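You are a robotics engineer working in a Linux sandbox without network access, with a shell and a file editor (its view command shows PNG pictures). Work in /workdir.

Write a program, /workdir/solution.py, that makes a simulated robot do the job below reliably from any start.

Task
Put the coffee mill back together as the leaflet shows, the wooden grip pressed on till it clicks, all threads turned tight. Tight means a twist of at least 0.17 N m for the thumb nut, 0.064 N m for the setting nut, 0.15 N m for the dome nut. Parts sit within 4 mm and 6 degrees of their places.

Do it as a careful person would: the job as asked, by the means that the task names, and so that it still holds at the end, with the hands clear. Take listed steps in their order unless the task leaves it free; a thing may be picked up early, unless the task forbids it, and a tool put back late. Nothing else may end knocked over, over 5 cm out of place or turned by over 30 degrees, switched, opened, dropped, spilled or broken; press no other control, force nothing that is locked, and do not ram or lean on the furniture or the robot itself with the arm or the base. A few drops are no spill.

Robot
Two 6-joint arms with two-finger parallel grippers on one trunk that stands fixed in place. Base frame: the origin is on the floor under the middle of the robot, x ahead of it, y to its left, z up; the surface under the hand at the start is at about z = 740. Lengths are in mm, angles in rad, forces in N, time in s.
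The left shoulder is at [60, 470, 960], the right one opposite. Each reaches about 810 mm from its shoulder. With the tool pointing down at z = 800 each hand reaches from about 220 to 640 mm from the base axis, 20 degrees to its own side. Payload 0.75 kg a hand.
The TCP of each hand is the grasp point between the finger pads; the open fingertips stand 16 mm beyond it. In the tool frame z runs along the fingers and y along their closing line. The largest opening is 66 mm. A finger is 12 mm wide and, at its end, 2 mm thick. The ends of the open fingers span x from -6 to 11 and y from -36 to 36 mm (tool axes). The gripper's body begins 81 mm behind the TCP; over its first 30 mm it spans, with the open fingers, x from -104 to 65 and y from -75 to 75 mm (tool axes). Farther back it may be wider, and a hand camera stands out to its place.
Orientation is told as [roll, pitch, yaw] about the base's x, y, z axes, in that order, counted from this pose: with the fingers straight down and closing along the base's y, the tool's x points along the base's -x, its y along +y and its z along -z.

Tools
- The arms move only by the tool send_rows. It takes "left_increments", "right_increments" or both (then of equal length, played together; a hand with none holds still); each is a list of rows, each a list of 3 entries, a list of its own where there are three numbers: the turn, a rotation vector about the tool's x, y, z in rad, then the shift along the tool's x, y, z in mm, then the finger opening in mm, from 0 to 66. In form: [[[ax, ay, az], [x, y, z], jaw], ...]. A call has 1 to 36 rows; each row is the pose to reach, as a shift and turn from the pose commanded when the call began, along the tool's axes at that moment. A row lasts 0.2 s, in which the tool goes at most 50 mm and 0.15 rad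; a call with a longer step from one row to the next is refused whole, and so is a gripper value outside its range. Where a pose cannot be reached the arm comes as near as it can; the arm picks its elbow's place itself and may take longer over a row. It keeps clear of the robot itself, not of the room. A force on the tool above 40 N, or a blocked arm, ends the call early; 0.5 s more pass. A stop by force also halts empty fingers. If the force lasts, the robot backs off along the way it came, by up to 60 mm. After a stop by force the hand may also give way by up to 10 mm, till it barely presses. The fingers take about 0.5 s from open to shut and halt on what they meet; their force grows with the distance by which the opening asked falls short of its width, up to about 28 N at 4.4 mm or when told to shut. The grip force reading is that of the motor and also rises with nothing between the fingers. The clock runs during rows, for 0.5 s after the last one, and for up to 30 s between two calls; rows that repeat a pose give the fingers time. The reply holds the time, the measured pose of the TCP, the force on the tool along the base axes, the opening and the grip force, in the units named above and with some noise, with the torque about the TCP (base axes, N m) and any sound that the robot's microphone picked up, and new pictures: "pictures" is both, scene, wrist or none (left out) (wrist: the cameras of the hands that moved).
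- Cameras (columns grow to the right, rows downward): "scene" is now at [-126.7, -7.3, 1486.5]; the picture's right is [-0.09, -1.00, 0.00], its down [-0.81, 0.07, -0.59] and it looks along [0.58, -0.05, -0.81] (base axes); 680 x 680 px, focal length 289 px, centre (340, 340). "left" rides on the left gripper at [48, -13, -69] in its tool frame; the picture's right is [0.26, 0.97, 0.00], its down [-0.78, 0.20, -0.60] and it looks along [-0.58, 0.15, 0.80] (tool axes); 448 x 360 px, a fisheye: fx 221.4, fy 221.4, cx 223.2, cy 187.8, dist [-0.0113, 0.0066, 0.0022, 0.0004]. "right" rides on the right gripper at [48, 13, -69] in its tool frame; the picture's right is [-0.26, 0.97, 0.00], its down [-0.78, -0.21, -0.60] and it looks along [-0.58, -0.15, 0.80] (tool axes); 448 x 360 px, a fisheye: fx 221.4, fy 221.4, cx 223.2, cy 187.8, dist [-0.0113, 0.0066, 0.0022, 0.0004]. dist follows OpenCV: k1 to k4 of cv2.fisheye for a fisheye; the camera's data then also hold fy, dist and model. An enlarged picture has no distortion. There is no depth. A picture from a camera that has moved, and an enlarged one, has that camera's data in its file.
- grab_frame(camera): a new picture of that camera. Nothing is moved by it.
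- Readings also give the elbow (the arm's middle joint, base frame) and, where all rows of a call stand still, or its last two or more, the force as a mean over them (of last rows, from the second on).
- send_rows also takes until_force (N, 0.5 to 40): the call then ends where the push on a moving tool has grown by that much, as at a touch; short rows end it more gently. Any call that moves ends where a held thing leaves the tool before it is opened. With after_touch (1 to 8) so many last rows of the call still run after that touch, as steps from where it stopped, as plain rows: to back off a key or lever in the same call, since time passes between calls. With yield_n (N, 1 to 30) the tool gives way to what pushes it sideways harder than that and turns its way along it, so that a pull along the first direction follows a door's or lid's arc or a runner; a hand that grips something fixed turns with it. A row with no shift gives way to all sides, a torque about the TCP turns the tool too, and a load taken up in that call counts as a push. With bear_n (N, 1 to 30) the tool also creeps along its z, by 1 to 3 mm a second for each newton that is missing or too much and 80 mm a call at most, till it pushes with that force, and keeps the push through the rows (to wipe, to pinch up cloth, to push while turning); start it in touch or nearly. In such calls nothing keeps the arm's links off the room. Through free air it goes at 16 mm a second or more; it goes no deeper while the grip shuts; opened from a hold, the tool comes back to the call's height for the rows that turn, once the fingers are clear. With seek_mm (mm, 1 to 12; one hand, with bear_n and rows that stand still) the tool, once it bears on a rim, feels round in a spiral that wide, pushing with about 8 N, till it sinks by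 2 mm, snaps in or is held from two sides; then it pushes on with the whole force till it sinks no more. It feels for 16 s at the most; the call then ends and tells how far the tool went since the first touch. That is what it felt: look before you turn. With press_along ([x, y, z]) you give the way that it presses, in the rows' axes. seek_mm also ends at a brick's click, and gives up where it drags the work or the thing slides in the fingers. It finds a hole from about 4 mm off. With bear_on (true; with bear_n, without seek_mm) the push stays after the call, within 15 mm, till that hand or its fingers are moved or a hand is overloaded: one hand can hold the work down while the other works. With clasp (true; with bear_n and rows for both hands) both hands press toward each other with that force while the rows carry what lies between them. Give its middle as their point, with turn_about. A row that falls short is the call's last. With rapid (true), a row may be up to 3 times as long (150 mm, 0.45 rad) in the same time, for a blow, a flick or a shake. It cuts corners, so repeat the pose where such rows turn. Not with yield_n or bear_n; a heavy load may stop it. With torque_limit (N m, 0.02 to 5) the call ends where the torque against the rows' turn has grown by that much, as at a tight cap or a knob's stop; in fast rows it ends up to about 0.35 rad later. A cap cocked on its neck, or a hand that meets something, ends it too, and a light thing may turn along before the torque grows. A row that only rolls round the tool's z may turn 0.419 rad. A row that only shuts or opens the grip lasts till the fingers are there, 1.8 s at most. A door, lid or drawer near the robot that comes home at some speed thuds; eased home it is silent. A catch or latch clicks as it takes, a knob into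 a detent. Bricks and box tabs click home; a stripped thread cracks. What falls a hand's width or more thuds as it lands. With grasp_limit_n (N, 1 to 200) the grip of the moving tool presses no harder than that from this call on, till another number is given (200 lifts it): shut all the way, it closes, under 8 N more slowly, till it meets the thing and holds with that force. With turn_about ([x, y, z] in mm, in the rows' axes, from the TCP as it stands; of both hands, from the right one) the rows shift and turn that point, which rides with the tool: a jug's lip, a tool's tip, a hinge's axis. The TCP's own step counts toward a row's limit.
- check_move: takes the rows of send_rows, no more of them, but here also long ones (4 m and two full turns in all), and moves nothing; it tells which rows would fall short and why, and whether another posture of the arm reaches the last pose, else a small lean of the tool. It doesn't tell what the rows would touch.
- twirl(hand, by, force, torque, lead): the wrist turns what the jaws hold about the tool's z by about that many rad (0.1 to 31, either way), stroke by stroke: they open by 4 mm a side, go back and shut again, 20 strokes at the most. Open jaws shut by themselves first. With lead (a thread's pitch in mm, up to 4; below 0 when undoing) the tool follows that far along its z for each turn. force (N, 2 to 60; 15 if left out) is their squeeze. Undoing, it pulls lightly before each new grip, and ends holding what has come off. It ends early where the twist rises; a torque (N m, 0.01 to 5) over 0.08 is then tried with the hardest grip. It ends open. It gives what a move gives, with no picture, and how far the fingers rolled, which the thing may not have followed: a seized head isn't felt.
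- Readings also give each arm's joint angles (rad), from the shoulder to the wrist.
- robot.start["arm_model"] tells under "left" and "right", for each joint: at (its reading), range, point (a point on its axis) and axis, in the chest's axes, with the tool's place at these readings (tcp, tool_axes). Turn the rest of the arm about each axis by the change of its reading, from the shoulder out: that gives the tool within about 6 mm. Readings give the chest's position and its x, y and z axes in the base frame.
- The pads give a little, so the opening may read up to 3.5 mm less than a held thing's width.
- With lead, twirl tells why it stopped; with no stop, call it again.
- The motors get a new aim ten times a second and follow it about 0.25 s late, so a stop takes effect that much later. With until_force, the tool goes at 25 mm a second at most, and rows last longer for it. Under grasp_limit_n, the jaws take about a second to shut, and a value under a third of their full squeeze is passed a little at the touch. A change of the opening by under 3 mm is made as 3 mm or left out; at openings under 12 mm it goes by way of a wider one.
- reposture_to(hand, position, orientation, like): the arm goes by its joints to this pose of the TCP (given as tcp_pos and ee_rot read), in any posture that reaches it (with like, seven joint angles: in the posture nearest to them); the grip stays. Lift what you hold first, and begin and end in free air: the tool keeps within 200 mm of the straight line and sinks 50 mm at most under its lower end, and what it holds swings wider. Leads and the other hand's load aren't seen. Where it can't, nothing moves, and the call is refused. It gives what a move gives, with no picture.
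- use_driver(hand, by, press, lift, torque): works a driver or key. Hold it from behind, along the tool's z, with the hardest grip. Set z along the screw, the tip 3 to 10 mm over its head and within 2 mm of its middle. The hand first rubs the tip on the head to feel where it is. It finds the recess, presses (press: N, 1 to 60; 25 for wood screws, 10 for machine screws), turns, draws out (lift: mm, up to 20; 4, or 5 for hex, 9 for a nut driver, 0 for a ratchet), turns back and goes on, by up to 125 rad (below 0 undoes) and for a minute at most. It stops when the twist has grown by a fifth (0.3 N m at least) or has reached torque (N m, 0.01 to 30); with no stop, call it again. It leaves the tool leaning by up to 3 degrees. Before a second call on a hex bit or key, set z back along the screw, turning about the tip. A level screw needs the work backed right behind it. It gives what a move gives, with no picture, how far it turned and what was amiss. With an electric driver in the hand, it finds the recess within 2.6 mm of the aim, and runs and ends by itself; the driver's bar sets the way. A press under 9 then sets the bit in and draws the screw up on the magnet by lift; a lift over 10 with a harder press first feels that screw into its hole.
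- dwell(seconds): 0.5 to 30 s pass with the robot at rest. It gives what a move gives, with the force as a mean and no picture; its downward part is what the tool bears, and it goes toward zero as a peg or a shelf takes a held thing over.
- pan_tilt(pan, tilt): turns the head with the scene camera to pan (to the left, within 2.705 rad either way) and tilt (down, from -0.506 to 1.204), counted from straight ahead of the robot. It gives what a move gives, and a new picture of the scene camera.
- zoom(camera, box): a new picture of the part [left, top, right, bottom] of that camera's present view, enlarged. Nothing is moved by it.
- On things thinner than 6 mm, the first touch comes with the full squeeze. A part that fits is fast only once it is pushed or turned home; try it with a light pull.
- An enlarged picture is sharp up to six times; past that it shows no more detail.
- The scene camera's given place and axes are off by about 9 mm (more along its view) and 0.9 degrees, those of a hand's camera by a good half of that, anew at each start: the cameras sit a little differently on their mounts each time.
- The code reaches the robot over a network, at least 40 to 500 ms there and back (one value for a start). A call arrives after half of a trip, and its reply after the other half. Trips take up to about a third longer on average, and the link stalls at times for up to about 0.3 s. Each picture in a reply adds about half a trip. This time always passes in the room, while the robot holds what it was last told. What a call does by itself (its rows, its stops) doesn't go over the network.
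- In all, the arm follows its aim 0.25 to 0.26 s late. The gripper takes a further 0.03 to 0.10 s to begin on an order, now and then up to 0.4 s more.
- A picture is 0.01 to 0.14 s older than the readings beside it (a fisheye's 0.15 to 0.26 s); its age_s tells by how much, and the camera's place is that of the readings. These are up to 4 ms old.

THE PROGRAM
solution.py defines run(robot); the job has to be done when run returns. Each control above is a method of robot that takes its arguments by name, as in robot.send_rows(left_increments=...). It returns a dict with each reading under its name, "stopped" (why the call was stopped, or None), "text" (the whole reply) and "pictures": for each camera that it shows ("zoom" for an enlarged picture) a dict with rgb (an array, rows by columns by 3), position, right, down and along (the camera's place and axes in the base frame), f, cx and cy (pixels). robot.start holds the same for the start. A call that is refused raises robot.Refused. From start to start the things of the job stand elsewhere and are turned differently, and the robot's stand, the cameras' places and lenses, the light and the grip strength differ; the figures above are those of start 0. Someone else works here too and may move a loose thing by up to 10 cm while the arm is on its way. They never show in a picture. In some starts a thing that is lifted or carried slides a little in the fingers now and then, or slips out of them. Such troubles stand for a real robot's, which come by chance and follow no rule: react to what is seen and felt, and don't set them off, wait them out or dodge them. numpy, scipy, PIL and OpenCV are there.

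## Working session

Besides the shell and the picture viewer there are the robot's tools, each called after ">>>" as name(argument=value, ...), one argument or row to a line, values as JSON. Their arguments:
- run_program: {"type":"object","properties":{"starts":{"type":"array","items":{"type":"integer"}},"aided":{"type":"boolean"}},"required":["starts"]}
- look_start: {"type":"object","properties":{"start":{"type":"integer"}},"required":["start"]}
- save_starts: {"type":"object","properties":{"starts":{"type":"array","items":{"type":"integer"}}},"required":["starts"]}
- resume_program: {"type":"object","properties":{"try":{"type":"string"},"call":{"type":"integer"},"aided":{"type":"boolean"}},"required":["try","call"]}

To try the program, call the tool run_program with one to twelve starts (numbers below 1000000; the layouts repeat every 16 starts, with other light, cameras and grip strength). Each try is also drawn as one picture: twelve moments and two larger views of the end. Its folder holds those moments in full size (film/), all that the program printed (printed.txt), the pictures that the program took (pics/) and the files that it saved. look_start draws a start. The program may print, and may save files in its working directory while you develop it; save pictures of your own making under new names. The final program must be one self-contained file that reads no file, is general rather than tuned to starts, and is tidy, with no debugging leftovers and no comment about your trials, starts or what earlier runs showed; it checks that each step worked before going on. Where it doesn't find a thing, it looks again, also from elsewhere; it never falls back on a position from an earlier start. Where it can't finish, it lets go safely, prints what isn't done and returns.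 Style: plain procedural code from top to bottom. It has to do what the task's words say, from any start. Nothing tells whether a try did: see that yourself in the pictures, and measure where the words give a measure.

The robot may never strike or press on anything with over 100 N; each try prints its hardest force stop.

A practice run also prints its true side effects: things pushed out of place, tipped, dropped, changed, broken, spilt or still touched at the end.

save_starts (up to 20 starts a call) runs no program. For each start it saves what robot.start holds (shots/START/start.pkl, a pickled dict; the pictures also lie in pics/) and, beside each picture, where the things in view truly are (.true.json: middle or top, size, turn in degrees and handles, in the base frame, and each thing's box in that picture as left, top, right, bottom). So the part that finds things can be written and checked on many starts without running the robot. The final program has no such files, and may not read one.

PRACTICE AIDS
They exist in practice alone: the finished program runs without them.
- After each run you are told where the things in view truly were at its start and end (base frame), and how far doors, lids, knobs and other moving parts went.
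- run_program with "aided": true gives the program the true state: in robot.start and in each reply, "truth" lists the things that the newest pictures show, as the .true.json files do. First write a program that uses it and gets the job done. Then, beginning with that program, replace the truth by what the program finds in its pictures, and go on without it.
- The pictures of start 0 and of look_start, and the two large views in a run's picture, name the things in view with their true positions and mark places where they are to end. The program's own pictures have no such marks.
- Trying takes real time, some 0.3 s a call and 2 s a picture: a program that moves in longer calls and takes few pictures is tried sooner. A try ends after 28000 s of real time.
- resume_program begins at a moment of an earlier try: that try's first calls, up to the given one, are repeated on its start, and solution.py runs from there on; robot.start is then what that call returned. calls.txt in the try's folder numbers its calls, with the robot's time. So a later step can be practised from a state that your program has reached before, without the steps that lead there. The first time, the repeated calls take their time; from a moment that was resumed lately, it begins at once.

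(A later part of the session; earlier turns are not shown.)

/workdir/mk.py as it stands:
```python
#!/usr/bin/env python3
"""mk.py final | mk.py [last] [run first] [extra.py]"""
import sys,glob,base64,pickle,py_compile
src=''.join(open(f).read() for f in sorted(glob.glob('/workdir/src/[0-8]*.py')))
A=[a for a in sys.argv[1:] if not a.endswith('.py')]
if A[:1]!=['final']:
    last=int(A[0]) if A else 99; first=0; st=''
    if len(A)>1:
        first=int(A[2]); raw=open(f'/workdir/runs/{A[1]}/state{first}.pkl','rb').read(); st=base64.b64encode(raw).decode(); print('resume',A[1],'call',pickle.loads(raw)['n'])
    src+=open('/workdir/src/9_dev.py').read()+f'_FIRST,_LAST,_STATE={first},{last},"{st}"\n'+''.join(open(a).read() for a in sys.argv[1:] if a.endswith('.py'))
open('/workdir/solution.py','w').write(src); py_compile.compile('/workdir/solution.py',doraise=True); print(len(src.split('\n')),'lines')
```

```bash
cd /workdir && cat src/4_arm.py
```

```text
# ---------------------------------------------------------------- the arms

SHOULDERS = {'left': np.array([60., 470, 960]), 'right': np.array([60., -470, 960])}
UPPER_ARM, FOREARM, HAND = 305.85, 300.0, 199.7
LOWEST, HIGHEST = np.array([-3, -1.2, .4, -2.2, .35, -2.6]), np.array([3, 1.41, 2.7, 2.2, 2.1, 2.6])
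GIVE = np.array([5, 5, 5, 30, 30, 30]) / 1000  # rad for each N m
DOWN = np.diag([-1., 1, -1])
ROBOT = {}  # the link to the robot and its latest readings
ARMS = {hand: dict(errors=np.zeros(9),  # of the six joint readings and of the shoulder's place
                   mount=np.eye(4),  # how the hand's camera is off its given place
                   command=None,  # the joint angles last commanded
                   goal=None,  # the joint angles that they were to bring about
                   way=np.zeros(6),  # the direction in which each joint last went, against its friction
                   bias=np.zeros(6),  # what else each joint trails by, as under a load
                   held=None,  # the name of the part in the fingers
                   grip=None,  # the tool's pose in that part's frame
                   origin=None,  # where that part was taken from
                   jaw=66.0, width=0.0, barring=False) for hand in SHOULDERS}


class Mishap(Exception):
    """A step didn't go as planned."""


def succeeds(action, *arguments):
    try:
        action(*arguments)
    except Mishap as mishap:
        print(f'Setback: {mishap}.')
        return False
    return True


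def call(control, **arguments):
    try:
        reply = getattr(ROBOT['link'], control)(**arguments)
    except ROBOT['link'].Refused as refusal:
        raise Mishap(f'{control} was refused: {refusal}') from None
    if 'left_tcp_pos' in reply:
        ROBOT['now'] = reply
    return reply


def reading(hand, what):
    return ROBOT['now'][f'{hand}_{what}']


def aim(place, yaw, tilt=0):
    """The tool's pose with the fingers tilted from straight down toward the direction yaw (degrees)."""
    return frame(place, turn([0, 0, np.radians(yaw)]) @ turn([0, -np.radians(tilt), 0]) @ DOWN)


def chain(hand, angles):
    """A point on each joint's axis, the axes, and the tool's pose."""
    axes, axis_list = np.eye(3), []
    for angle, about in zip(angles, (2, 1, 1, 2, 1, 2)):
        axis_list.append(axes[:, about])
        axes = axes @ turn(np.eye(3)[about] * angle)
    shoulder = SHOULDERS[hand]
    elbow = shoulder + UPPER_ARM * turn(axis_list[1] * angles[1])[:, 2]
    wrist = elbow + FOREARM * axis_list[3]
    points = np.array([shoulder, shoulder, elbow, wrist, wrist, wrist])
    return points, np.array(axis_list), frame(wrist + HAND * axes[:, 2], axes)


def forward(hand, angles):
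    return chain(hand, angles)[2]


def inverse(hand, pose):
    wrist = pose[:3, 3] - HAND * pose[:3, 2] - SHOULDERS[hand]
    elbow = np.arccos(min(1, (wrist @ wrist - UPPER_ARM ** 2 - FOREARM ** 2) / (2 * UPPER_ARM * FOREARM)))
    swing = np.arctan2(wrist[1], wrist[0])
    lean = np.arccos(wrist[2] / norm(wrist)) - np.arctan2(FOREARM * np.sin(elbow), UPPER_ARM + FOREARM * np.cos(elbow))
    rest = (turn([0, 0, swing]) @ turn([0, lean + elbow, 0])).T @ pose[:3, :3]
    return np.array([swing, lean, elbow, np.arctan2(rest[1, 2], rest[0, 2]), np.arccos(np.clip(rest[2, 2], -1, 1)),
                     np.arctan2(rest[2, 1], -rest[2, 0])])


def true_pose(hand, angles, errors=None):
    errors = ARMS[hand]['errors'] if errors is None else errors
    return frame(errors[6:]) @ forward(hand, angles + errors[:6])


def angles_for(hand, pose):
    errors = ARMS[hand]['errors']
    return inverse(hand, frame(-errors[6:]) @ pose) - errors[:6]


def read_pose(hand):
    return frame(reading(hand, 'tcp_pos'), Rotation.from_euler('xyz', reading(hand, 'ee_rot')).as_matrix() @ DOWN)


def joints(hand):
    return inverse(hand, read_pose(hand))


def tool(hand):
    return true_pose(hand, joints(hand))


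def lag(hand, angles):
    """How far the soft joints trail their command: by friction, by the links' weight and by the load."""
    points, axes, pose = chain(hand, angles)
    weight = np.zeros(6)
    for mass, middle, borne_by in ((.8, points[1:3].mean(0), 2), (.9, points[2:4].mean(0), 3),
                                   (.9, apply(pose, [-12, 0, -115]), 6)):
        weight[:borne_by] += (axes * np.cross(middle - points, [0, 0, -.00981 * mass])).sum(1)[:borne_by]
    friction = ARMS[hand]['way'] * [4, 3 + 1.25 * abs(weight[1]), 8, 2.6, 2.1, 5]
    return (friction - weight * [0, 2.45, 2.75, 10, 6, 0]) / 1000 + ARMS[hand]['bias']


def learn_lag(hand):
    """Takes what the arm now trails by as what it will trail by on its further way."""
    arm = ARMS[hand]
    arm['goal'] = joints(hand)
    arm['bias'] += arm['command'] - arm['goal'] - lag(hand, arm['goal'])


def anchor(hand):
    """Commands the present pose outright, so that the rows that follow start from a known command."""
    arm = ARMS[hand]
    arm.update(goal=joints(hand), way=np.zeros(6), bias=np.zeros(6))
    command = arm['goal'] + lag(hand, arm['goal'])
    pose = forward(hand, command)
    call('reposture_to', hand=hand, position=pose[:3, 3].tolist(), like=reading(hand, 'joint angles'),
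         orientation=Rotation.from_matrix(pose[:3, :3] @ DOWN).as_euler('xyz').tolist())
    arm['command'] = command


def lost_load(hand):
    return ARMS[hand]['held'] and reading(hand, 'width') < .4 * ARMS[hand]['width'] - .5


def send(hand, commands, **options):
    """Sends one row for each set of joint angles. Tells whether the torque limit among the options ended the call."""
    arm = ARMS[hand]
    for first in range(0, len(commands), 36):
        start = inv(forward(hand, arm['command']))
        steps = [change_to(start @ forward(hand, angles), np.eye(4)) for angles in commands[first:first + 36]]
        rows = [[step[3:].tolist(), step[:3].tolist(), float(arm['jaw'])] for step in steps]
        reply = call('send_rows', **{f'{hand}_increments': rows}, **options)
        arm['command'] = commands[first:first + 36][-1]
        if reply['stopped'] or 'out of reach' in reply['text']:
            arm['command'] = joints(hand)
            anchor(hand)
        if reply['stopped']:
            if 'torque' not in reply['stopped']:
                raise Mishap(reply['stopped'])
            return True
    if lost_load(hand):
        raise Mishap(f'the {arm["held"]} left the fingers')
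    return False


def wait_till_still(hand):
    for _ in range(12):
        before = joints(hand)
        call('dwell', seconds=.5)
        if np.abs(joints(hand) - before).max() < .004:
            return


def follow(hand, path, settle=True):
    """Leads the joints through a list of angles. To settle, the command ends where friction keeps them still."""
    arm, commands = ARMS[hand], []
    for angles in path:
        arm['way'] = np.clip(arm['way'] + (angles - arm['goal']) / .002, -1, 1)
        arm['goal'] = angles
        commands.append(angles + lag(hand, angles))
    if settle:
        arm['way'] = np.zeros(6)
        commands += [commands[-1], arm['goal'] + lag(hand, arm['goal'])]
    send(hand, commands)
    if np.abs(joints(hand) - arm['goal']).max() > .03:
        wait_till_still(hand)


def path_between(hand, start, end, speed, straight):
    """Joint angles, row by row, that ease from start to end at no more than speed mm a row."""
    first = forward(hand, start)
    change = change_to(forward(hand, end), first)

    def on_the_way(share):
        return inverse(hand, nudged(first, share * change)) if straight else start + share * (end - start)

    poses = [forward(hand, on_the_way(share)) for share in np.linspace(0, 1, 9)]
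    steps = np.array([change_to(b, a) for a, b in zip(poses, poses[1:])])
    rows = max(norm(steps[:, :3], axis=1).max() / speed, norm(steps[:, 3:], axis=1).max() / min(.12, speed / 170),
               np.abs(end - start).max() / 8 / .16)
    count = int(np.ceil(4 * np.pi * rows + .01))
    return [on_the_way((1 - np.cos(np.pi * (i + 1) / count)) / 2) for i in range(count)]


def move(hand, pose, speed=8, settle=True):
    follow(hand, path_between(hand, ARMS[hand]['goal'], angles_for(hand, pose), speed, True), settle)


def move_exactly(hand, pose, speed=8):
    move(hand, pose, speed)
    if np.abs(pose[:3, 3] - tool(hand)[:3, 3]).max() > 1.5:
        learn_lag(hand)
        move(hand, pose, 5)


def trim(hand, pose):
    """Brings the fingertips onto their line by the wrist alone, whose joints stick the least."""
    for _ in range(3):
        miss = apply(inv(tool(hand)) @ pose, [0, 0, 10])[:2]
        if norm(miss) < .7:
            return
        _, axes, now = chain(hand, joints(hand))
        change = np.linalg.solve((HAND + 10) * (np.cross(axes[3:5], now[:3, 2]) @ now[:3, :2]).T, miss)
        send(hand, [ARMS[hand]['command'] + np.r_[0, 0, 0, change, 0]])
        ARMS[hand]['goal'] = joints(hand)


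def shift(hand, by, rows=1):
    """Shifts the command as it stands; against something solid that makes about 0.6 N for each mm."""
    start = forward(hand, ARMS[hand]['command'])
    send(hand, [inverse(hand, frame(np.multiply(by, (i + 1) / rows)) @ start) for i in range(rows)])
    ARMS[hand]['goal'] = joints(hand)


def roll(hand, angle, rate=.4, **options):
    """Turns the wrist, clockwise as seen from behind the tool."""
    count = int(abs(angle) / rate) + 1
    start = ARMS[hand]['command']
    stopped = send(hand, [start + np.eye(6)[5] * angle * (i + 1) / count for i in range(count)], **options)
    ARMS[hand]['goal'] = joints(hand)
    return stopped


def set_jaw(hand, opening):
    ARMS[hand]['jaw'] = min(66, opening)
    send(hand, [ARMS[hand]['command']] * 2)
    return reading(hand, 'width')


def press(hand, force):
    """Bears straight down on what the tool touches, by straining the soft joints as that force does."""
    arm = ARMS[hand]
    points, axes, pose = chain(hand, joints(hand))
    give = GIVE * (axes * np.cross(pose[:3, 3] - points, [0, 0, -force / 1000])).sum(1)
    arm.update(goal=joints(hand), way=np.zeros(6), bias=np.zeros(6))
    send(hand, np.linspace(arm['command'], arm['goal'] + lag(hand, arm['goal']) + give, 4)[1:])


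def glide(hand, pose, depth, point, step=1.2, force=4.0):
    """Sinks in small steps till the tool is depth below the pose, keeping a point of the tool on its line.

    Gives False where something bears the tool with the force before it gets there.
    """
    outward = turn([0, 0, joints(hand)[0]])
    free, least, before, push = [], np.inf, np.inf, 3
    for count in range(90):
        out, aside, above = (apply(tool(hand), point) - apply(pose, point)) @ outward
        if above < -depth:
            return True
        least = min(least, above + step * count)
        late = above + step * count - least
        if late < 2 and len(free) < 8:
            free.append(reading(hand, 'force')[2])
        if late > 1.5 * force + 10 or late > force + 2.5 and reading(hand, 'force')[2] > np.median(free) + force:
            break
        least += .1
        push = min(6, push + .7) if abs(aside) > 1 and abs(aside - before) < .25 else 3  # the shoulder sticks
        before, wound = aside, 500 * (ARMS[hand]['command'][0] - joints(hand)[0])
        shift(hand, outward @ [np.clip(-.3 * out, -.2, .2) * step,
                               -.6 * aside - push * np.clip(aside / .6, -1, 1) - wound, -step])
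    return False
```

```bash
cd /workdir && cp -r src backup/src_j && ./mk.py final && grep -n -i -E "truth|pickle|open\(|debug|start [0-9]|run 0" solution.py; head -30 solution.py; df -h /workdir | tail -1; du -sh runs
```

```text
2117 lines
"""Puts the coffee mill together as its leaflet shows.

The parts are found by fitting the edges of their shapes to the pictures. The same fits tell how the cameras sit and
how far the joints are off their readings. Lengths are in mm; a pose is a 4 x 4 matrix in the base frame.
"""
import cv2
import numpy as np
from numpy.linalg import inv, norm
from scipy import sparse
from scipy.optimize import least_squares
from scipy.spatial import ConvexHull, cKDTree
from scipy.spatial.transform import Rotation

TABLE = 740.0


# ---------------------------------------------------------------- poses

def turn(vector):
    return cv2.Rodrigues(np.array(vector, float))[0]


def frame(place=(0, 0, 0), axes=np.eye(3)):
    pose = np.eye(4)
    pose[:3, :3] = axes
    pose[:3, 3] = place
    return pose


def flat(x=0, y=0, z=0, yaw=0):
/dev/vda        252G  4.3G   77G   6% /
2.9G	runs
```

>>> run_program(
  starts=[100,101,102,103,104,105,106,107,108,109,110,111],
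  aided=false,
)

```text
start 100: the program ran to its end; ended at 2646 s after 1923 calls; force stops 0; side effects: none; picture: runs/063_start100/film.png
truly, at the start (base frame, mm): mill case middle [645.0, -56.0, 812.0], turned -79.0 degrees; grounds tray middle [451.0, 58.0, 757.0], turned -60.0 degrees; top board middle [705.0, 136.0, 754.0], turned -94.0 degrees; burr ring middle [482.0, -67.0, 752.0], turned -74.0 degrees; burr spindle middle [568.0, -271.0, 797.0], turned -84.0 degrees; red hopper middle [657.0, -211.0, 756.0], turned -65.0 degrees; iron bridge middle [448.0, -215.0, 753.0], turned -123.0 degrees; white spacer middle [502.0, 156.0, 746.0], turned -85.0 degrees; mill crank middle [402.0, -185.0, 761.0], turned -123.0 degrees; brass collar middle [465.0, -308.0, 744.0], turned -78.0 degrees; thumb nut middle [545.0, 232.0, 746.0], turned -67.0 degrees; thumb nut middle [446.0, 259.0, 746.0], turned -91.0 degrees; setting nut middle [595.0, 153.0, 745.0], turned -96.0 degrees; dome nut middle [627.0, -378.0, 749.0], turned -73.0 degrees; wooden grip middle [695.0, -347.0, 759.0], turned -81.0 degrees; bridge rest middle [425.0, -201.0, 745.0], turned -123.0 degrees
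truly, at the end (base frame, mm): mill case middle [259.0, 20.0, 812.0], turned -1.0 degrees; grounds tray middle [259.0, 7.0, 767.0], turned 0.0 degrees; top board middle [259.0, 19.0, 829.0], turned 179.0 degrees; burr ring middle [258.0, 19.0, 825.0], turned -91.0 degrees; burr spindle middle [259.0, 19.0, 867.0], turned 96.0 degrees; red hopper middle [258.0, 18.0, 849.0], turned -23.0 degrees; iron bridge middle [258.0, 19.0, 868.0], turned 179.0 degrees; white spacer middle [259.0, 19.0, 877.0], turned -123.0 degrees; mill crank middle [276.0, -16.0, 904.0], turned -65.0 degrees; brass collar middle [260.0, 20.0, 911.0], turned -110.0 degrees; thumb nut middle [309.0, 19.0, 877.0], turned -105.0 degrees; thumb nut middle [209.0, 20.0, 877.0], turned -157.0 degrees; setting nut middle [259.0, 19.0, 888.0], turned -7.0 degrees; dome nut middle [259.0, 19.0, 925.0], turned -99.0 degrees; wooden grip middle [293.0, -53.0, 919.0], turned -26.0 degrees; blue xylophone bar middle [445.0, 440.0, 745.0], turned -92.0 degrees
Setback: the fingers did not close on the tray as they should.
The mill is together.

start 101: the program ran to its end; ended at 3025 s after 1895 calls; force stops 0; side effects: none; picture: runs/063_start101/film.png
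truly, at the start (base frame, mm): mill case middle [639.0, -63.0, 812.0], turned -84.0 degrees; grounds tray middle [435.0, 67.0, 757.0], turned -114.0 degrees; top board middle [674.0, 114.0, 754.0], turned -96.0 degrees; burr ring middle [577.0, -184.0, 752.0], turned -90.0 degrees; burr spindle middle [479.0, -234.0, 797.0], turned -106.0 degrees; red hopper middle [667.0, -211.0, 756.0], turned -86.0 degrees; iron bridge middle [491.0, -119.0, 753.0], turned -108.0 degrees; white spacer middle [574.0, 79.0, 746.0], turned -97.0 degrees; mill crank middle [439.0, -102.0, 761.0], turned -108.0 degrees; brass collar middle [472.0, -351.0, 744.0], turned -109.0 degrees; thumb nut middle [517.0, 202.0, 746.0], turned -91.0 degrees; thumb nut middle [566.0, 140.0, 746.0], turned -68.0 degrees; setting nut middle [586.0, 274.0, 745.0], turned -104.0 degrees; dome nut middle [548.0, -251.0, 749.0], turned -102.0 degrees; wooden grip middle [589.0, -340.0, 759.0], turned -101.0 degrees; bridge rest middle [465.0, -111.0, 745.0], turned -108.0 degrees
truly, at the end (base frame, mm): mill case middle [253.0, 21.0, 812.0], turned 1.0 degrees; grounds tray middle [254.0, 8.0, 767.0], turned 1.0 degrees; top board middle [253.0, 21.0, 829.0], turned -179.0 degrees; burr ring middle [252.0, 20.0, 825.0], turned -76.0 degrees; burr spindle middle [253.0, 20.0, 867.0], turned 13.0 degrees; red hopper middle [251.0, 18.0, 849.0], turned -41.0 degrees; iron bridge middle [253.0, 20.0, 868.0], turned -179.0 degrees; white spacer middle [253.0, 20.0, 877.0], turned 111.0 degrees; mill crank middle [270.0, -15.0, 904.0], turned -64.0 degrees; brass collar middle [253.0, 21.0, 911.0], turned -136.0 degrees; thumb nut middle [303.0, 22.0, 877.0], turned -147.0 degrees; thumb nut middle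 [203.0, 20.0, 877.0], turned -144.0 degrees; setting nut middle [253.0, 20.0, 888.0], turned -91.0 degrees; dome nut middle [253.0, 20.0, 925.0], turned 144.0 degrees; wooden grip middle [288.0, -52.0, 919.0], turned -61.0 degrees; blue xylophone bar middle [445.0, 440.0, 745.0], turned -92.0 degrees
Setback: the fingers did not close on the spacer as they should.
The mill is together.

start 102: the program ran to its end; ended at 2339 s after 1908 calls; force stops 0; side effects: none; picture: runs/063_start102/film.png
truly, at the start (base frame, mm): mill case middle [658.0, -57.0, 812.0], turned -92.0 degrees; grounds tray middle [462.0, 29.0, 757.0], turned -84.0 degrees; top board middle [692.0, 156.0, 754.0], turned -88.0 degrees; burr ring middle [538.0, -196.0, 752.0], turned -70.0 degrees; burr spindle middle [521.0, -269.0, 797.0], turned -58.0 degrees; red hopper middle [641.0, -196.0, 756.0], turned -77.0 degrees; iron bridge middle [427.0, -162.0, 753.0], turned -56.0 degrees; white spacer middle [459.0, 127.0, 746.0], turned -79.0 degrees; mill crank middle [382.0, -192.0, 761.0], turned -56.0 degrees; brass collar middle [564.0, -404.0, 744.0], turned -124.0 degrees; thumb nut middle [396.0, 98.0, 746.0], turned -122.0 degrees; thumb nut middle [550.0, 247.0, 746.0], turned -84.0 degrees; setting nut middle [591.0, 182.0, 745.0], turned -74.0 degrees; dome nut middle [518.0, -325.0, 749.0], turned -59.0 degrees; wooden grip middle [653.0, -345.0, 759.0], turned -81.0 degrees; bridge rest middle [405.0, -177.0, 745.0], turned -56.0 degrees
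truly, at the end (base frame, mm): mill case middle [261.0, 8.0, 812.0], turned 3.0 degrees; grounds tray middle [263.0, -4.0, 767.0], turned 3.0 degrees; top board middle [261.0, 8.0, 829.0], turned -177.0 degrees; burr ring middle [261.0, 7.0, 825.0], turned -54.0 degrees; burr spindle middle [262.0, 8.0, 867.0], turned -122.0 degrees; red hopper middle [261.0, 6.0, 849.0], turned 35.0 degrees; iron bridge middle [261.0, 7.0, 868.0], turned -177.0 degrees; white spacer middle [262.0, 8.0, 877.0], turned -107.0 degrees; mill crank middle [280.0, -27.0, 904.0], turned -63.0 degrees; brass collar middle [262.0, 8.0, 911.0], turned -134.0 degrees; thumb nut middle [311.0, 11.0, 877.0], turned -170.0 degrees; thumb nut middle [211.0, 6.0, 877.0], turned -129.0 degrees; setting nut middle [262.0, 8.0, 888.0], turned 114.0 degrees; dome nut middle [262.0, 7.0, 925.0], turned -144.0 degrees; wooden grip middle [298.0, -64.0, 919.0], turned 114.0 degrees; blue xylophone bar middle [445.0, 440.0, 745.0], turned -92.0 degrees
The mill is together.

start 103: the program ran to its end; ended at 2633 s after 2023 calls; force stops 0; side effects: none; picture: runs/063_start103/film.png
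truly, at the start (base frame, mm): mill case middle [647.0, -65.0, 812.0], turned -94.0 degrees; grounds tray middle [426.0, -20.0, 757.0], turned -82.0 degrees; top board middle [679.0, 136.0, 754.0], turned -60.0 degrees; burr ring middle [541.0, -180.0, 752.0], turned -93.0 degrees; burr spindle middle [586.0, -254.0, 797.0], turned -100.0 degrees; red hopper middle [672.0, -222.0, 756.0], turned -74.0 degrees; iron bridge middle [459.0, -195.0, 753.0], turned -81.0 degrees; white spacer middle [536.0, 55.0, 746.0], turned -104.0 degrees; mill crank middle [406.0, -202.0, 761.0], turned -81.0 degrees; brass collar middle [546.0, -251.0, 744.0], turned -87.0 degrees; thumb nut middle [565.0, 256.0, 746.0], turned -85.0 degrees; thumb nut middle [328.0, 146.0, 746.0], turned -54.0 degrees; setting nut middle [557.0, 146.0, 745.0], turned -108.0 degrees; dome nut middle [551.0, -338.0, 749.0], turned -80.0 degrees; wooden grip middle [704.0, -336.0, 759.0], turned -85.0 degrees; bridge rest middle [433.0, -199.0, 745.0], turned -81.0 degrees
truly, at the end (base frame, mm): mill case middle [260.0, 20.0, 812.0], turned -3.0 degrees; grounds tray middle [259.0, 7.0, 767.0], turned -3.0 degrees; top board middle [259.0, 21.0, 829.0], turned 176.0 degrees; burr ring middle [260.0, 20.0, 825.0], turned -37.0 degrees; burr spindle middle [259.0, 20.0, 867.0], turned -113.0 degrees; red hopper middle [259.0, 21.0, 849.0], turned -36.0 degrees; iron bridge middle [259.0, 20.0, 868.0], turned 176.0 degrees; white spacer middle [260.0, 21.0, 877.0], turned -125.0 degrees; mill crank middle [276.0, -15.0, 904.0], turned -65.0 degrees; brass collar middle [259.0, 21.0, 911.0], turned -115.0 degrees; thumb nut middle [210.0, 23.0, 877.0], turned -160.0 degrees; thumb nut middle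 [310.0, 17.0, 877.0], turned -69.0 degrees; setting nut middle [259.0, 20.0, 888.0], turned 163.0 degrees; dome nut middle [259.0, 20.0, 925.0], turned -143.0 degrees; wooden grip middle [293.0, -52.0, 919.0], turned -34.0 degrees; blue xylophone bar middle [445.0, 440.0, 745.0], turned -92.0 degrees
The mill is together.

start 104: the program ran to its end; ended at 3409 s after 1986 calls; force stops 0; side effects: none; picture: runs/063_start104/film.png
truly, at the start (base frame, mm): mill case middle [578.0, -54.0, 812.0], turned -97.0 degrees; grounds tray middle [472.0, 68.0, 757.0], turned -96.0 degrees; top board middle [646.0, 149.0, 754.0], turned -73.0 degrees; burr ring middle [573.0, -178.0, 752.0], turned -86.0 degrees; burr spindle middle [595.0, -263.0, 797.0], turned -79.0 degrees; red hopper middle [675.0, -202.0, 756.0], turned -89.0 degrees; iron bridge middle [497.0, -220.0, 753.0], turned -112.0 degrees; white spacer middle [472.0, 163.0, 746.0], turned -63.0 degrees; mill crank middle [448.0, -199.0, 761.0], turned -112.0 degrees; brass collar middle [589.0, -382.0, 744.0], turned -82.0 degrees; thumb nut middle [394.0, 150.0, 746.0], turned -121.0 degrees; thumb nut middle [433.0, 222.0, 746.0], turned -109.0 degrees; setting nut middle [610.0, 268.0, 745.0], turned -80.0 degrees; dome nut middle [419.0, -307.0, 749.0], turned -114.0 degrees; wooden grip middle [517.0, -325.0, 759.0], turned -93.0 degrees; bridge rest middle [472.0, -210.0, 745.0], turned -112.0 degrees
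truly, at the end (base frame, mm): mill case middle [250.0, 22.0, 812.0], turned -6.0 degrees; grounds tray middle [249.0, 9.0, 767.0], turned -7.0 degrees; top board middle [249.0, 22.0, 829.0], turned 173.0 degrees; burr ring middle [250.0, 21.0, 825.0], turned -32.0 degrees; burr spindle middle [250.0, 21.0, 867.0], turned -119.0 degrees; red hopper middle [250.0, 20.0, 849.0], turned -51.0 degrees; iron bridge middle [250.0, 21.0, 868.0], turned 174.0 degrees; white spacer middle [250.0, 21.0, 877.0], turned -88.0 degrees; mill crank middle [272.0, -12.0, 904.0], turned -57.0 degrees; brass collar middle [250.0, 22.0, 911.0], turned -73.0 degrees; thumb nut middle [200.0, 28.0, 877.0], turned -176.0 degrees; thumb nut middle [300.0, 17.0, 877.0], turned -147.0 degrees; setting nut middle [250.0, 21.0, 888.0], turned -171.0 degrees; dome nut middle [250.0, 21.0, 925.0], turned 153.0 degrees; wooden grip middle [294.0, -46.0, 919.0], turned -45.0 degrees; blue xylophone bar middle [445.0, 440.0, 745.0], turned -92.0 degrees
The mill is together.

start 105: the program ran to its end; ended at 2643 s after 1716 calls; force stops 0; side effects: none; picture: runs/063_start105/film.png
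truly, at the start (base frame, mm): mill case middle [648.0, -47.0, 812.0], turned -96.0 degrees; grounds tray middle [482.0, 36.0, 757.0], turned -108.0 degrees; top board middle [643.0, 123.0, 754.0], turned -80.0 degrees; burr ring middle [573.0, -170.0, 752.0], turned -111.0 degrees; burr spindle middle [566.0, -247.0, 797.0], turned -126.0 degrees; red hopper middle [679.0, -197.0, 756.0], turned -91.0 degrees; iron bridge middle [411.0, -118.0, 753.0], turned -78.0 degrees; white spacer middle [441.0, 122.0, 746.0], turned -88.0 degrees; mill crank middle [358.0, -128.0, 761.0], turned -78.0 degrees; brass collar middle [517.0, -272.0, 744.0], turned -97.0 degrees; thumb nut middle [371.0, 39.0, 746.0], turned -59.0 degrees; thumb nut middle [438.0, 173.0, 746.0], turned -93.0 degrees; setting nut middle [540.0, 234.0, 745.0], turned -55.0 degrees; dome nut middle [446.0, -229.0, 749.0], turned -98.0 degrees; wooden grip middle [543.0, -333.0, 759.0], turned -68.0 degrees; bridge rest middle [385.0, -123.0, 745.0], turned -78.0 degrees
truly, at the end (base frame, mm): mill case middle [275.0, 21.0, 812.0], turned 5.0 degrees; grounds tray middle [275.0, 8.0, 767.0], turned 5.0 degrees; top board middle [274.0, 21.0, 829.0], turned -175.0 degrees; burr ring middle [274.0, 20.0, 825.0], turned -119.0 degrees; burr spindle middle [275.0, 21.0, 867.0], turned 169.0 degrees; red hopper middle [273.0, 20.0, 849.0], turned 21.0 degrees; iron bridge middle [274.0, 21.0, 868.0], turned -174.0 degrees; white spacer middle [275.0, 21.0, 877.0], turned -124.0 degrees; mill crank middle [287.0, -16.0, 904.0], turned -71.0 degrees; brass collar middle [274.0, 22.0, 911.0], turned -48.0 degrees; thumb nut middle [325.0, 26.0, 877.0], turned -141.0 degrees; thumb nut middle [225.0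, 16.0, 877.0], turned -126.0 degrees; setting nut middle [275.0, 21.0, 888.0], turned 163.0 degrees; dome nut middle [275.0, 21.0, 925.0], turned 163.0 degrees; wooden grip middle [301.0, -54.0, 919.0], turned -33.0 degrees; blue xylophone bar middle [445.0, 440.0, 745.0], turned -92.0 degrees
The mill is together.

start 106: the program ran to its end; ended at 3078 s after 2031 calls; force stops 0; side effects: none; picture: runs/063_start106/film.png
truly, at the start (base frame, mm): mill case middle [625.0, -56.0, 812.0], turned -96.0 degrees; grounds tray middle [400.0, -29.0, 757.0], turned -77.0 degrees; top board middle [680.0, 160.0, 754.0], turned -70.0 degrees; burr ring middle [573.0, -211.0, 752.0], turned -76.0 degrees; burr spindle middle [502.0, -219.0, 797.0], turned -106.0 degrees; red hopper middle [669.0, -239.0, 756.0], turned -92.0 degrees; iron bridge middle [422.0, -189.0, 753.0], turned -115.0 degrees; white spacer middle [483.0, 168.0, 746.0], turned -109.0 degrees; mill crank middle [374.0, -165.0, 761.0], turned -115.0 degrees; brass collar middle [482.0, -323.0, 744.0], turned -109.0 degrees; thumb nut middle [477.0, 92.0, 746.0], turned -67.0 degrees; thumb nut middle [466.0, 263.0, 746.0], turned -88.0 degrees; setting nut middle [533.0, 255.0, 745.0], turned -84.0 degrees; dome nut middle [605.0, -363.0, 749.0], turned -63.0 degrees; wooden grip middle [658.0, -339.0, 759.0], turned -89.0 degrees; bridge rest middle [398.0, -177.0, 745.0], turned -115.0 degrees
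truly, at the end (base frame, mm): mill case middle [237.0, 27.0, 812.0], turned 1.0 degrees; grounds tray middle [238.0, 13.0, 767.0], turned 1.0 degrees; top board middle [238.0, 26.0, 829.0], turned -179.0 degrees; burr ring middle [238.0, 26.0, 825.0], turned -176.0 degrees; burr spindle middle [239.0, 25.0, 867.0], turned -165.0 degrees; red hopper middle [240.0, 25.0, 849.0], turned -1.0 degrees; iron bridge middle [238.0, 26.0, 868.0], turned -179.0 degrees; white spacer middle [239.0, 26.0, 877.0], turned -148.0 degrees; mill crank middle [256.0, -10.0, 904.0], turned -65.0 degrees; brass collar middle [239.0, 25.0, 912.0], turned -138.0 degrees; thumb nut middle [287.0, 28.0, 877.0], turned -109.0 degrees; thumb nut middle [187.0, 26.0, 877.0], turned 136.0 degrees; setting nut middle [239.0, 25.0, 889.0], turned 165.0 degrees; dome nut middle [238.0, 24.0, 925.0], turned -129.0 degrees; wooden grip middle [273.0, -47.0, 918.0], turned -32.0 degrees; blue xylophone bar middle [445.0, 440.0, 745.0], turned -92.0 degrees
The mill is together.

start 107: the program ran to its end; ended at 2840 s after 1864 calls; force stops 0; side effects: none; picture: runs/063_start107/film.png
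truly, at the start (base frame, mm): mill case middle [617.0, -64.0, 812.0], turned -90.0 degrees; grounds tray middle [438.0, 64.0, 757.0], turned -65.0 degrees; top board middle [685.0, 107.0, 754.0], turned -120.0 degrees; burr ring middle [579.0, -222.0, 752.0], turned -75.0 degrees; burr spindle middle [517.0, -133.0, 797.0], turned -85.0 degrees; red hopper middle [682.0, -190.0, 756.0], turned -93.0 degrees; iron bridge middle [453.0, -163.0, 753.0], turned -67.0 degrees; white spacer middle [468.0, 162.0, 746.0], turned -106.0 degrees; mill crank middle [403.0, -184.0, 761.0], turned -67.0 degrees; brass collar middle [339.0, -269.0, 744.0], turned -102.0 degrees; thumb nut middle [509.0, 241.0, 746.0], turned -84.0 degrees; thumb nut middle [410.0, 191.0, 746.0], turned -87.0 degrees; setting nut middle [621.0, 253.0, 745.0], turned -110.0 degrees; dome nut middle [458.0, -271.0, 749.0], turned -57.0 degrees; wooden grip middle [636.0, -304.0, 759.0], turned -116.0 degrees; bridge rest middle [428.0, -174.0, 745.0], turned -67.0 degrees
truly, at the end (base frame, mm): mill case middle [283.0, 6.0, 812.0], turned 3.0 degrees; grounds tray middle [283.0, -7.0, 767.0], turned 3.0 degrees; top board middle [283.0, 4.0, 829.0], turned -177.0 degrees; burr ring middle [283.0, 5.0, 825.0], turned -58.0 degrees; burr spindle middle [284.0, 5.0, 867.0], turned -154.0 degrees; red hopper middle [282.0, 4.0, 849.0], turned 17.0 degrees; iron bridge middle [283.0, 5.0, 868.0], turned -178.0 degrees; white spacer middle [284.0, 5.0, 877.0], turned -112.0 degrees; mill crank middle [300.0, -30.0, 904.0], turned -67.0 degrees; brass collar middle [284.0, 6.0, 911.0], turned -152.0 degrees; thumb nut middle [233.0, 3.0, 877.0], turned -143.0 degrees; thumb nut middle [333.0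, 8.0, 877.0], turned -109.0 degrees; setting nut middle [284.0, 5.0, 888.0], turned 87.0 degrees; dome nut middle [284.0, 5.0, 925.0], turned -155.0 degrees; wooden grip middle [316.0, -68.0, 919.0], turned -64.0 degrees; blue xylophone bar middle [445.0, 440.0, 745.0], turned -92.0 degrees
The mill is together.

start 108: the program ran to its end; ended at 3681 s after 2111 calls; force stops 2, the hardest at 40 N; side effects: none; picture: runs/063_start108/film.png
truly, at the start (base frame, mm): mill case middle [645.0, -52.0, 812.0], turned -80.0 degrees; grounds tray middle [410.0, 35.0, 757.0], turned -56.0 degrees; top board middle [692.0, 123.0, 754.0], turned -82.0 degrees; burr ring middle [580.0, -210.0, 752.0], turned -63.0 degrees; burr spindle middle [542.0, -276.0, 797.0], turned -98.0 degrees; red hopper middle [678.0, -191.0, 756.0], turned -92.0 degrees; iron bridge middle [490.0, -160.0, 753.0], turned -95.0 degrees; white spacer middle [528.0, 121.0, 746.0], turned -86.0 degrees; mill crank middle [436.0, -154.0, 761.0], turned -95.0 degrees; brass collar middle [516.0, -356.0, 744.0], turned -99.0 degrees; thumb nut middle [561.0, 175.0, 746.0], turned -94.0 degrees; thumb nut middle [380.0, 164.0, 746.0], turned -91.0 degrees; setting nut middle [534.0, 273.0, 745.0], turned -93.0 degrees; dome nut middle [571.0, -349.0, 749.0], turned -95.0 degrees; wooden grip middle [619.0, -285.0, 759.0], turned -108.0 degrees; bridge rest middle [463.0, -157.0, 745.0], turned -95.0 degrees
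truly, at the end (base frame, mm): mill case middle [278.0, 24.0, 812.0], turned 6.0 degrees; grounds tray middle [279.0, 11.0, 767.0], turned 5.0 degrees; top board middle [278.0, 25.0, 829.0], turned -174.0 degrees; burr ring middle [278.0, 26.0, 825.0], turned 68.0 degrees; burr spindle middle [278.0, 24.0, 867.0], turned -121.0 degrees; red hopper middle [278.0, 27.0, 849.0], turned -56.0 degrees; iron bridge middle [278.0, 24.0, 868.0], turned -174.0 degrees; white spacer middle [278.0, 24.0, 877.0], turned -115.0 degrees; mill crank middle [298.0, -10.0, 904.0], turned -61.0 degrees; brass collar middle [278.0, 25.0, 911.0], turned -106.0 degrees; thumb nut middle [328.0, 29.0, 877.0], turned -116.0 degrees; thumb nut middle [229.0, 19.0, 877.0], turned -94.0 degrees; setting nut middle [278.0, 24.0, 888.0], turned 178.0 degrees; dome nut middle [278.0, 24.0, 925.0], turned -179.0 degrees; wooden grip middle [317.0, -46.0, 918.0], turned -65.0 degrees; blue xylophone bar middle [445.0, 440.0, 745.0], turned -92.0 degrees
Setback: stopped in row 5 (right hand): the held thing left the tool; the commanded pose is now the measured one.
Setback: stopped in row 10 (right hand): the arm was blocked; the commanded pose is now the measured one.
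Setback: stopped in row 7 (right hand): the force on the tool passed its limit at 40 N (the readings are from after the stop); the commanded pose is now the measured one.
Setback: stopped in row 8 (right hand): the force on the tool passed its limit at 40 N (the readings are from after the stop); the commanded pose is now the measured one.
Setback: stopped in row 7 (right hand): the held thing left the tool; the commanded pose is now the measured one.
The mill is together.

start 109: the program ran to its end; ended at 2975 s after 1874 calls; force stops 0; side effects: none; picture: runs/063_start109/film.png
truly, at the start (base frame, mm): mill case middle [570.0, -51.0, 812.0], turned -103.0 degrees; grounds tray middle [519.0, 76.0, 757.0], turned -87.0 degrees; top board middle [687.0, 134.0, 754.0], turned -65.0 degrees; burr ring middle [566.0, -176.0, 752.0], turned -87.0 degrees; burr spindle middle [529.0, -248.0, 797.0], turned -77.0 degrees; red hopper middle [667.0, -223.0, 756.0], turned -71.0 degrees; iron bridge middle [420.0, -151.0, 753.0], turned -67.0 degrees; white spacer middle [557.0, 154.0, 746.0], turned -106.0 degrees; mill crank middle [370.0, -172.0, 761.0], turned -67.0 degrees; brass collar middle [543.0, -291.0, 744.0], turned -79.0 degrees; thumb nut middle [561.0, 226.0, 746.0], turned -62.0 degrees; thumb nut middle [379.0, 190.0, 746.0], turned -91.0 degrees; setting nut middle [506.0, 236.0, 745.0], turned -110.0 degrees; dome nut middle [587.0, -330.0, 749.0], turned -102.0 degrees; wooden grip middle [633.0, -323.0, 759.0], turned -83.0 degrees; xylophone frame middle [530.0, 738.0, 768.0], turned -90.0 degrees
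truly, at the end (base frame, mm): mill case middle [268.0, 11.0, 812.0], turned -4.0 degrees; grounds tray middle [266.0, -2.0, 767.0], turned -4.0 degrees; top board middle [267.0, 10.0, 829.0], turned 176.0 degrees; burr ring middle [267.0, 10.0, 825.0], turned -91.0 degrees; burr spindle middle [268.0, 9.0, 867.0], turned -123.0 degrees; red hopper middle [266.0, 9.0, 849.0], turned -35.0 degrees; iron bridge middle [268.0, 10.0, 868.0], turned 176.0 degrees; white spacer middle [268.0, 9.0, 877.0], turned -160.0 degrees; mill crank middle [290.0, -23.0, 904.0], turned -56.0 degrees; brass collar middle [269.0, 10.0, 911.0], turned -121.0 degrees; thumb nut middle [318.0, 7.0, 877.0], turned -114.0 degrees; thumb nut middle [218.0, 14.0, 877.0], turned -158.0 degrees; setting nut middle [268.0, 9.0, 888.0], turned 133.0 degrees; dome nut middle [268.0, 9.0, 925.0], turned -161.0 degrees; wooden grip middle [313.0, -57.0, 919.0], turned -32.0 degrees; blue xylophone bar middle [445.0, 440.0, 745.0], turned -92.0 degrees
The mill is together.

start 110: the program ran to its end; ended at 3442 s after 2212 calls; force stops 0; side effects: none; picture: runs/063_start110/film.png
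truly, at the start (base frame, mm): mill case middle [651.0, -39.0, 812.0], turned -86.0 degrees; grounds tray middle [498.0, 39.0, 757.0], turned -84.0 degrees; top board middle [696.0, 151.0, 754.0], turned -122.0 degrees; burr ring middle [572.0, -187.0, 752.0], turned -92.0 degrees; burr spindle middle [527.0, -268.0, 797.0], turned -115.0 degrees; red hopper middle [665.0, -230.0, 756.0], turned -104.0 degrees; iron bridge middle [500.0, -144.0, 753.0], turned -93.0 degrees; white spacer middle [388.0, 99.0, 746.0], turned -64.0 degrees; mill crank middle [446.0, -141.0, 761.0], turned -93.0 degrees; brass collar middle [465.0, -352.0, 744.0], turned -92.0 degrees; thumb nut middle [537.0, 115.0, 746.0], turned -123.0 degrees; thumb nut middle [461.0, 175.0, 746.0], turned -103.0 degrees; setting nut middle [531.0, 251.0, 745.0], turned -112.0 degrees; dome nut middle [578.0, -332.0, 749.0], turned -126.0 degrees; wooden grip middle [704.0, -348.0, 759.0], turned -76.0 degrees; bridge rest middle [473.0, -143.0, 745.0], turned -93.0 degrees
truly, at the end (base frame, mm): mill case middle [241.0, 31.0, 812.0], turned -3.0 degrees; grounds tray middle [241.0, 17.0, 767.0], turned -3.0 degrees; top board middle [240.0, 30.0, 829.0], turned 177.0 degrees; burr ring middle [240.0, 30.0, 825.0], turned -94.0 degrees; burr spindle middle [240.0, 30.0, 867.0], turned -177.0 degrees; red hopper middle [241.0, 29.0, 849.0], turned -64.0 degrees; iron bridge middle [241.0, 30.0, 868.0], turned 177.0 degrees; white spacer middle [241.0, 30.0, 877.0], turned -112.0 degrees; mill crank middle [264.0, -1.0, 904.0], turned -53.0 degrees; brass collar middle [241.0, 31.0, 911.0], turned -126.0 degrees; thumb nut middle [191.0, 33.0, 877.0], turned 136.0 degrees; thumb nut middle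 [291.0, 28.0, 877.0], turned -156.0 degrees; setting nut middle [240.0, 30.0, 889.0], turned 125.0 degrees; dome nut middle [241.0, 30.0, 925.0], turned 142.0 degrees; wooden grip middle [289.0, -34.0, 918.0], turned -43.0 degrees; blue xylophone bar middle [445.0, 440.0, 745.0], turned -92.0 degrees
Setback: the grip does not sit in its place.
Setback: the fingers did not close on the grip as they should.
Setback: the fingers did not close on the grip as they should.
The mill is together.

start 111: the program ran to its end; ended at 2866 s after 2057 calls; force stops 0; side effects: none; picture: runs/063_start111/film.png
truly, at the start (base frame, mm): mill case middle [617.0, -62.0, 812.0], turned -82.0 degrees; grounds tray middle [442.0, 9.0, 757.0], turned -113.0 degrees; top board middle [687.0, 150.0, 754.0], turned -61.0 degrees; burr ring middle [575.0, -175.0, 752.0], turned -90.0 degrees; burr spindle middle [554.0, -241.0, 797.0], turned -116.0 degrees; red hopper middle [670.0, -235.0, 756.0], turned -88.0 degrees; iron bridge middle [453.0, -232.0, 753.0], turned -103.0 degrees; white spacer middle [485.0, 194.0, 746.0], turned -97.0 degrees; mill crank middle [400.0, -219.0, 761.0], turned -103.0 degrees; brass collar middle [347.0, -253.0, 744.0], turned -97.0 degrees; thumb nut middle [364.0, 103.0, 746.0], turned -90.0 degrees; thumb nut middle [399.0, 149.0, 746.0], turned -72.0 degrees; setting nut middle [542.0, 208.0, 745.0], turned -64.0 degrees; dome nut middle [514.0, -297.0, 749.0], turned -80.0 degrees; wooden grip middle [686.0, -319.0, 759.0], turned -93.0 degrees; bridge rest middle [426.0, -226.0, 745.0], turned -103.0 degrees
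truly, at the end (base frame, mm): mill case middle [242.0, 13.0, 812.0], turned 6.0 degrees; grounds tray middle [244.0, 0.0, 767.0], turned 6.0 degrees; top board middle [243.0, 13.0, 829.0], turned -174.0 degrees; burr ring middle [243.0, 12.0, 825.0], turned -69.0 degrees; burr spindle middle [243.0, 12.0, 867.0], turned -177.0 degrees; red hopper middle [242.0, 11.0, 849.0], turned -51.0 degrees; iron bridge middle [243.0, 13.0, 868.0], turned -174.0 degrees; white spacer middle [243.0, 13.0, 877.0], turned -156.0 degrees; mill crank middle [260.0, -23.0, 904.0], turned -63.0 degrees; brass collar middle [243.0, 13.0, 911.0], turned -109.0 degrees; thumb nut middle [192.0, 8.0, 877.0], turned -34.0 degrees; thumb nut middle [292.0, 19.0, 877.0], turned -78.0 degrees; setting nut middle [243.0, 12.0, 888.0], turned -160.0 degrees; dome nut middle [243.0, 12.0, 925.0], turned 172.0 degrees; wooden grip middle [279.0, -59.0, 919.0], turned -41.0 degrees; blue xylophone bar middle [445.0, 440.0, 745.0], turned -92.0 degrees
Setback: stopped in row 7 (right hand): the held thing left the tool; the commanded pose is now the measured one.
Setback: stopped in row 10 (left hand): the held thing left the tool; the commanded pose is now the measured one.
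The mill is together.
```

```bash
cd /workdir && cp solution.py backup/solution_final_063.py; ls runs/063_start108 | head; ls runs/063_start108/pics | wc -l; grep -n -i -E "stop|block" runs/063_start108/calls.txt | grep -v torque | head -20; head -5 runs/063_start108/calls.txt
```

```text
calls.txt
film
film.png
pics
printed.txt
solution.py
412
1 1.0 s reposture_to
2 2.2 s reposture_to
3 3.7 s pan_tilt
4 8.8 s send_rows
5 11.7 s send_rows
```

View /workdir/runs/063_start108/film.png

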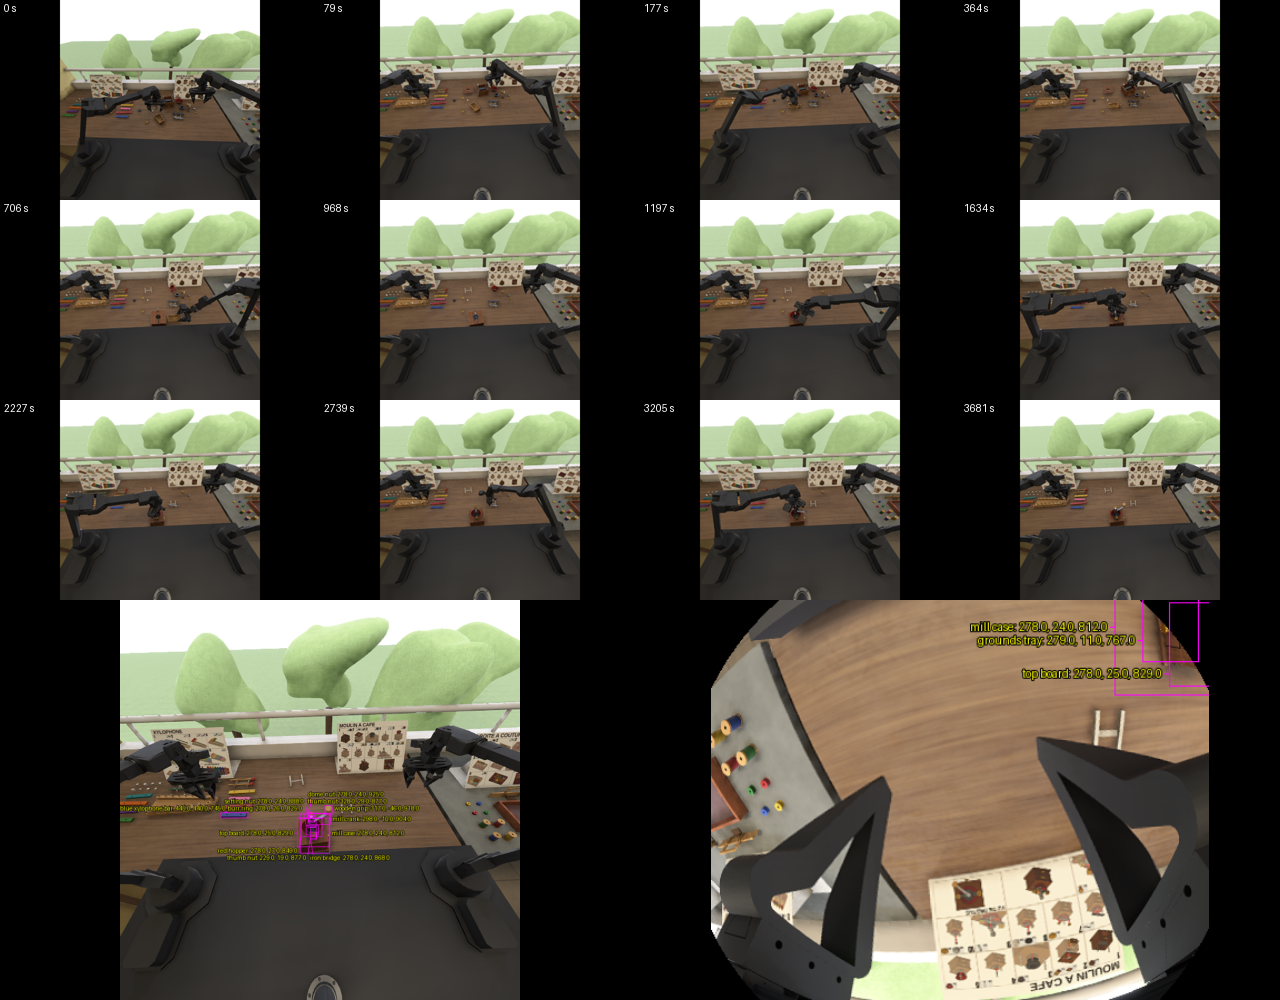

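```bash
cd /workdir && cat runs/063_start108/printed.txt; grep -n reposture runs/063_start108/calls.txt | head -40; ls runs/063_start108/pics | head -70; ls runs/063_start108/film
```

```text
Setback: stopped in row 5 (right hand): the held thing left the tool; the commanded pose is now the measured one.
Setback: stopped in row 10 (right hand): the arm was blocked; the commanded pose is now the measured one.
Setback: stopped in row 7 (right hand): the force on the tool passed its limit at 40 N (the readings are from after the stop); the commanded pose is now the measured one.
Setback: stopped in row 8 (right hand): the force on the tool passed its limit at 40 N (the readings are from after the stop); the commanded pose is now the measured one.
Setback: stopped in row 7 (right hand): the held thing left the tool; the commanded pose is now the measured one.
The mill is together.
1:1 1.0 s reposture_to
2:2 2.2 s reposture_to
107:107 219.1 s reposture_to
113:113 231.2 s reposture_to
114:114 232.4 s reposture_to
141:141 289.2 s reposture_to
161:161 324.4 s reposture_to
162:162 325.6 s reposture_to
178:178 357.1 s reposture_to
202:202 395.9 s reposture_to
203:203 397.1 s reposture_to
219:219 429.4 s reposture_to
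243:243 468.7 s reposture_to
244:244 469.9 s reposture_to
1563:1563 2709.9 s reposture_to
1566:1566 2714.4 s reposture_to
1569:1569 2718.7 s reposture_to
1587:1587 2754.5 s reposture_to
1593:1593 2767.1 s reposture_to
1594:1594 2768.3 s reposture_to
000_left.json
000_left.png
000_right.json
000_right.png
000_scene.json
000_scene.png
003_scene.json
003_scene.png
007_zoom.json
007_zoom.png
008_zoom.json
008_zoom.png
009_zoom.json
009_zoom.png
012_left.json
012_left.png
015_zoom.json
015_zoom.png
019_zoom.json
019_zoom.png
023_zoom.json
023_zoom.png
024_left.json
024_left.png
027_left.json
027_left.png
030_left.json
030_left.png
033_left.json
033_left.png
035_left.json
035_left.png
038_left.json
038_left.png
042_right.json
042_right.png
046_zoom.json
046_zoom.png
050_zoom.json
050_zoom.png
053_zoom.json
053_zoom.png
054_right.json
054_right.png
057_right.json
057_right.png
066_right.json
066_right.png
069_right.json
069_right.png
071_right.json
071_right.png
074_right.json
074_right.png
079_zoom.json
079_zoom.png
094_zoom.json
094_zoom.png
1007_zoom.json
1007_zoom.png
1018_zoom.json
1018_zoom.png
1029_zoom.json
1029_zoom.png
1040_zoom.json
1040_zoom.png
1060_zoom.json
1060_zoom.png
1071_zoom.json
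1071_zoom.png
00_0s.png
01_79s.png
02_177s.png
03_364s.png
04_706s.png
05_968s.png
06_1197s.png
07_1634s.png
08_2227s.png
09_2739s.png
10_3205s.png
11_3681s.png
```

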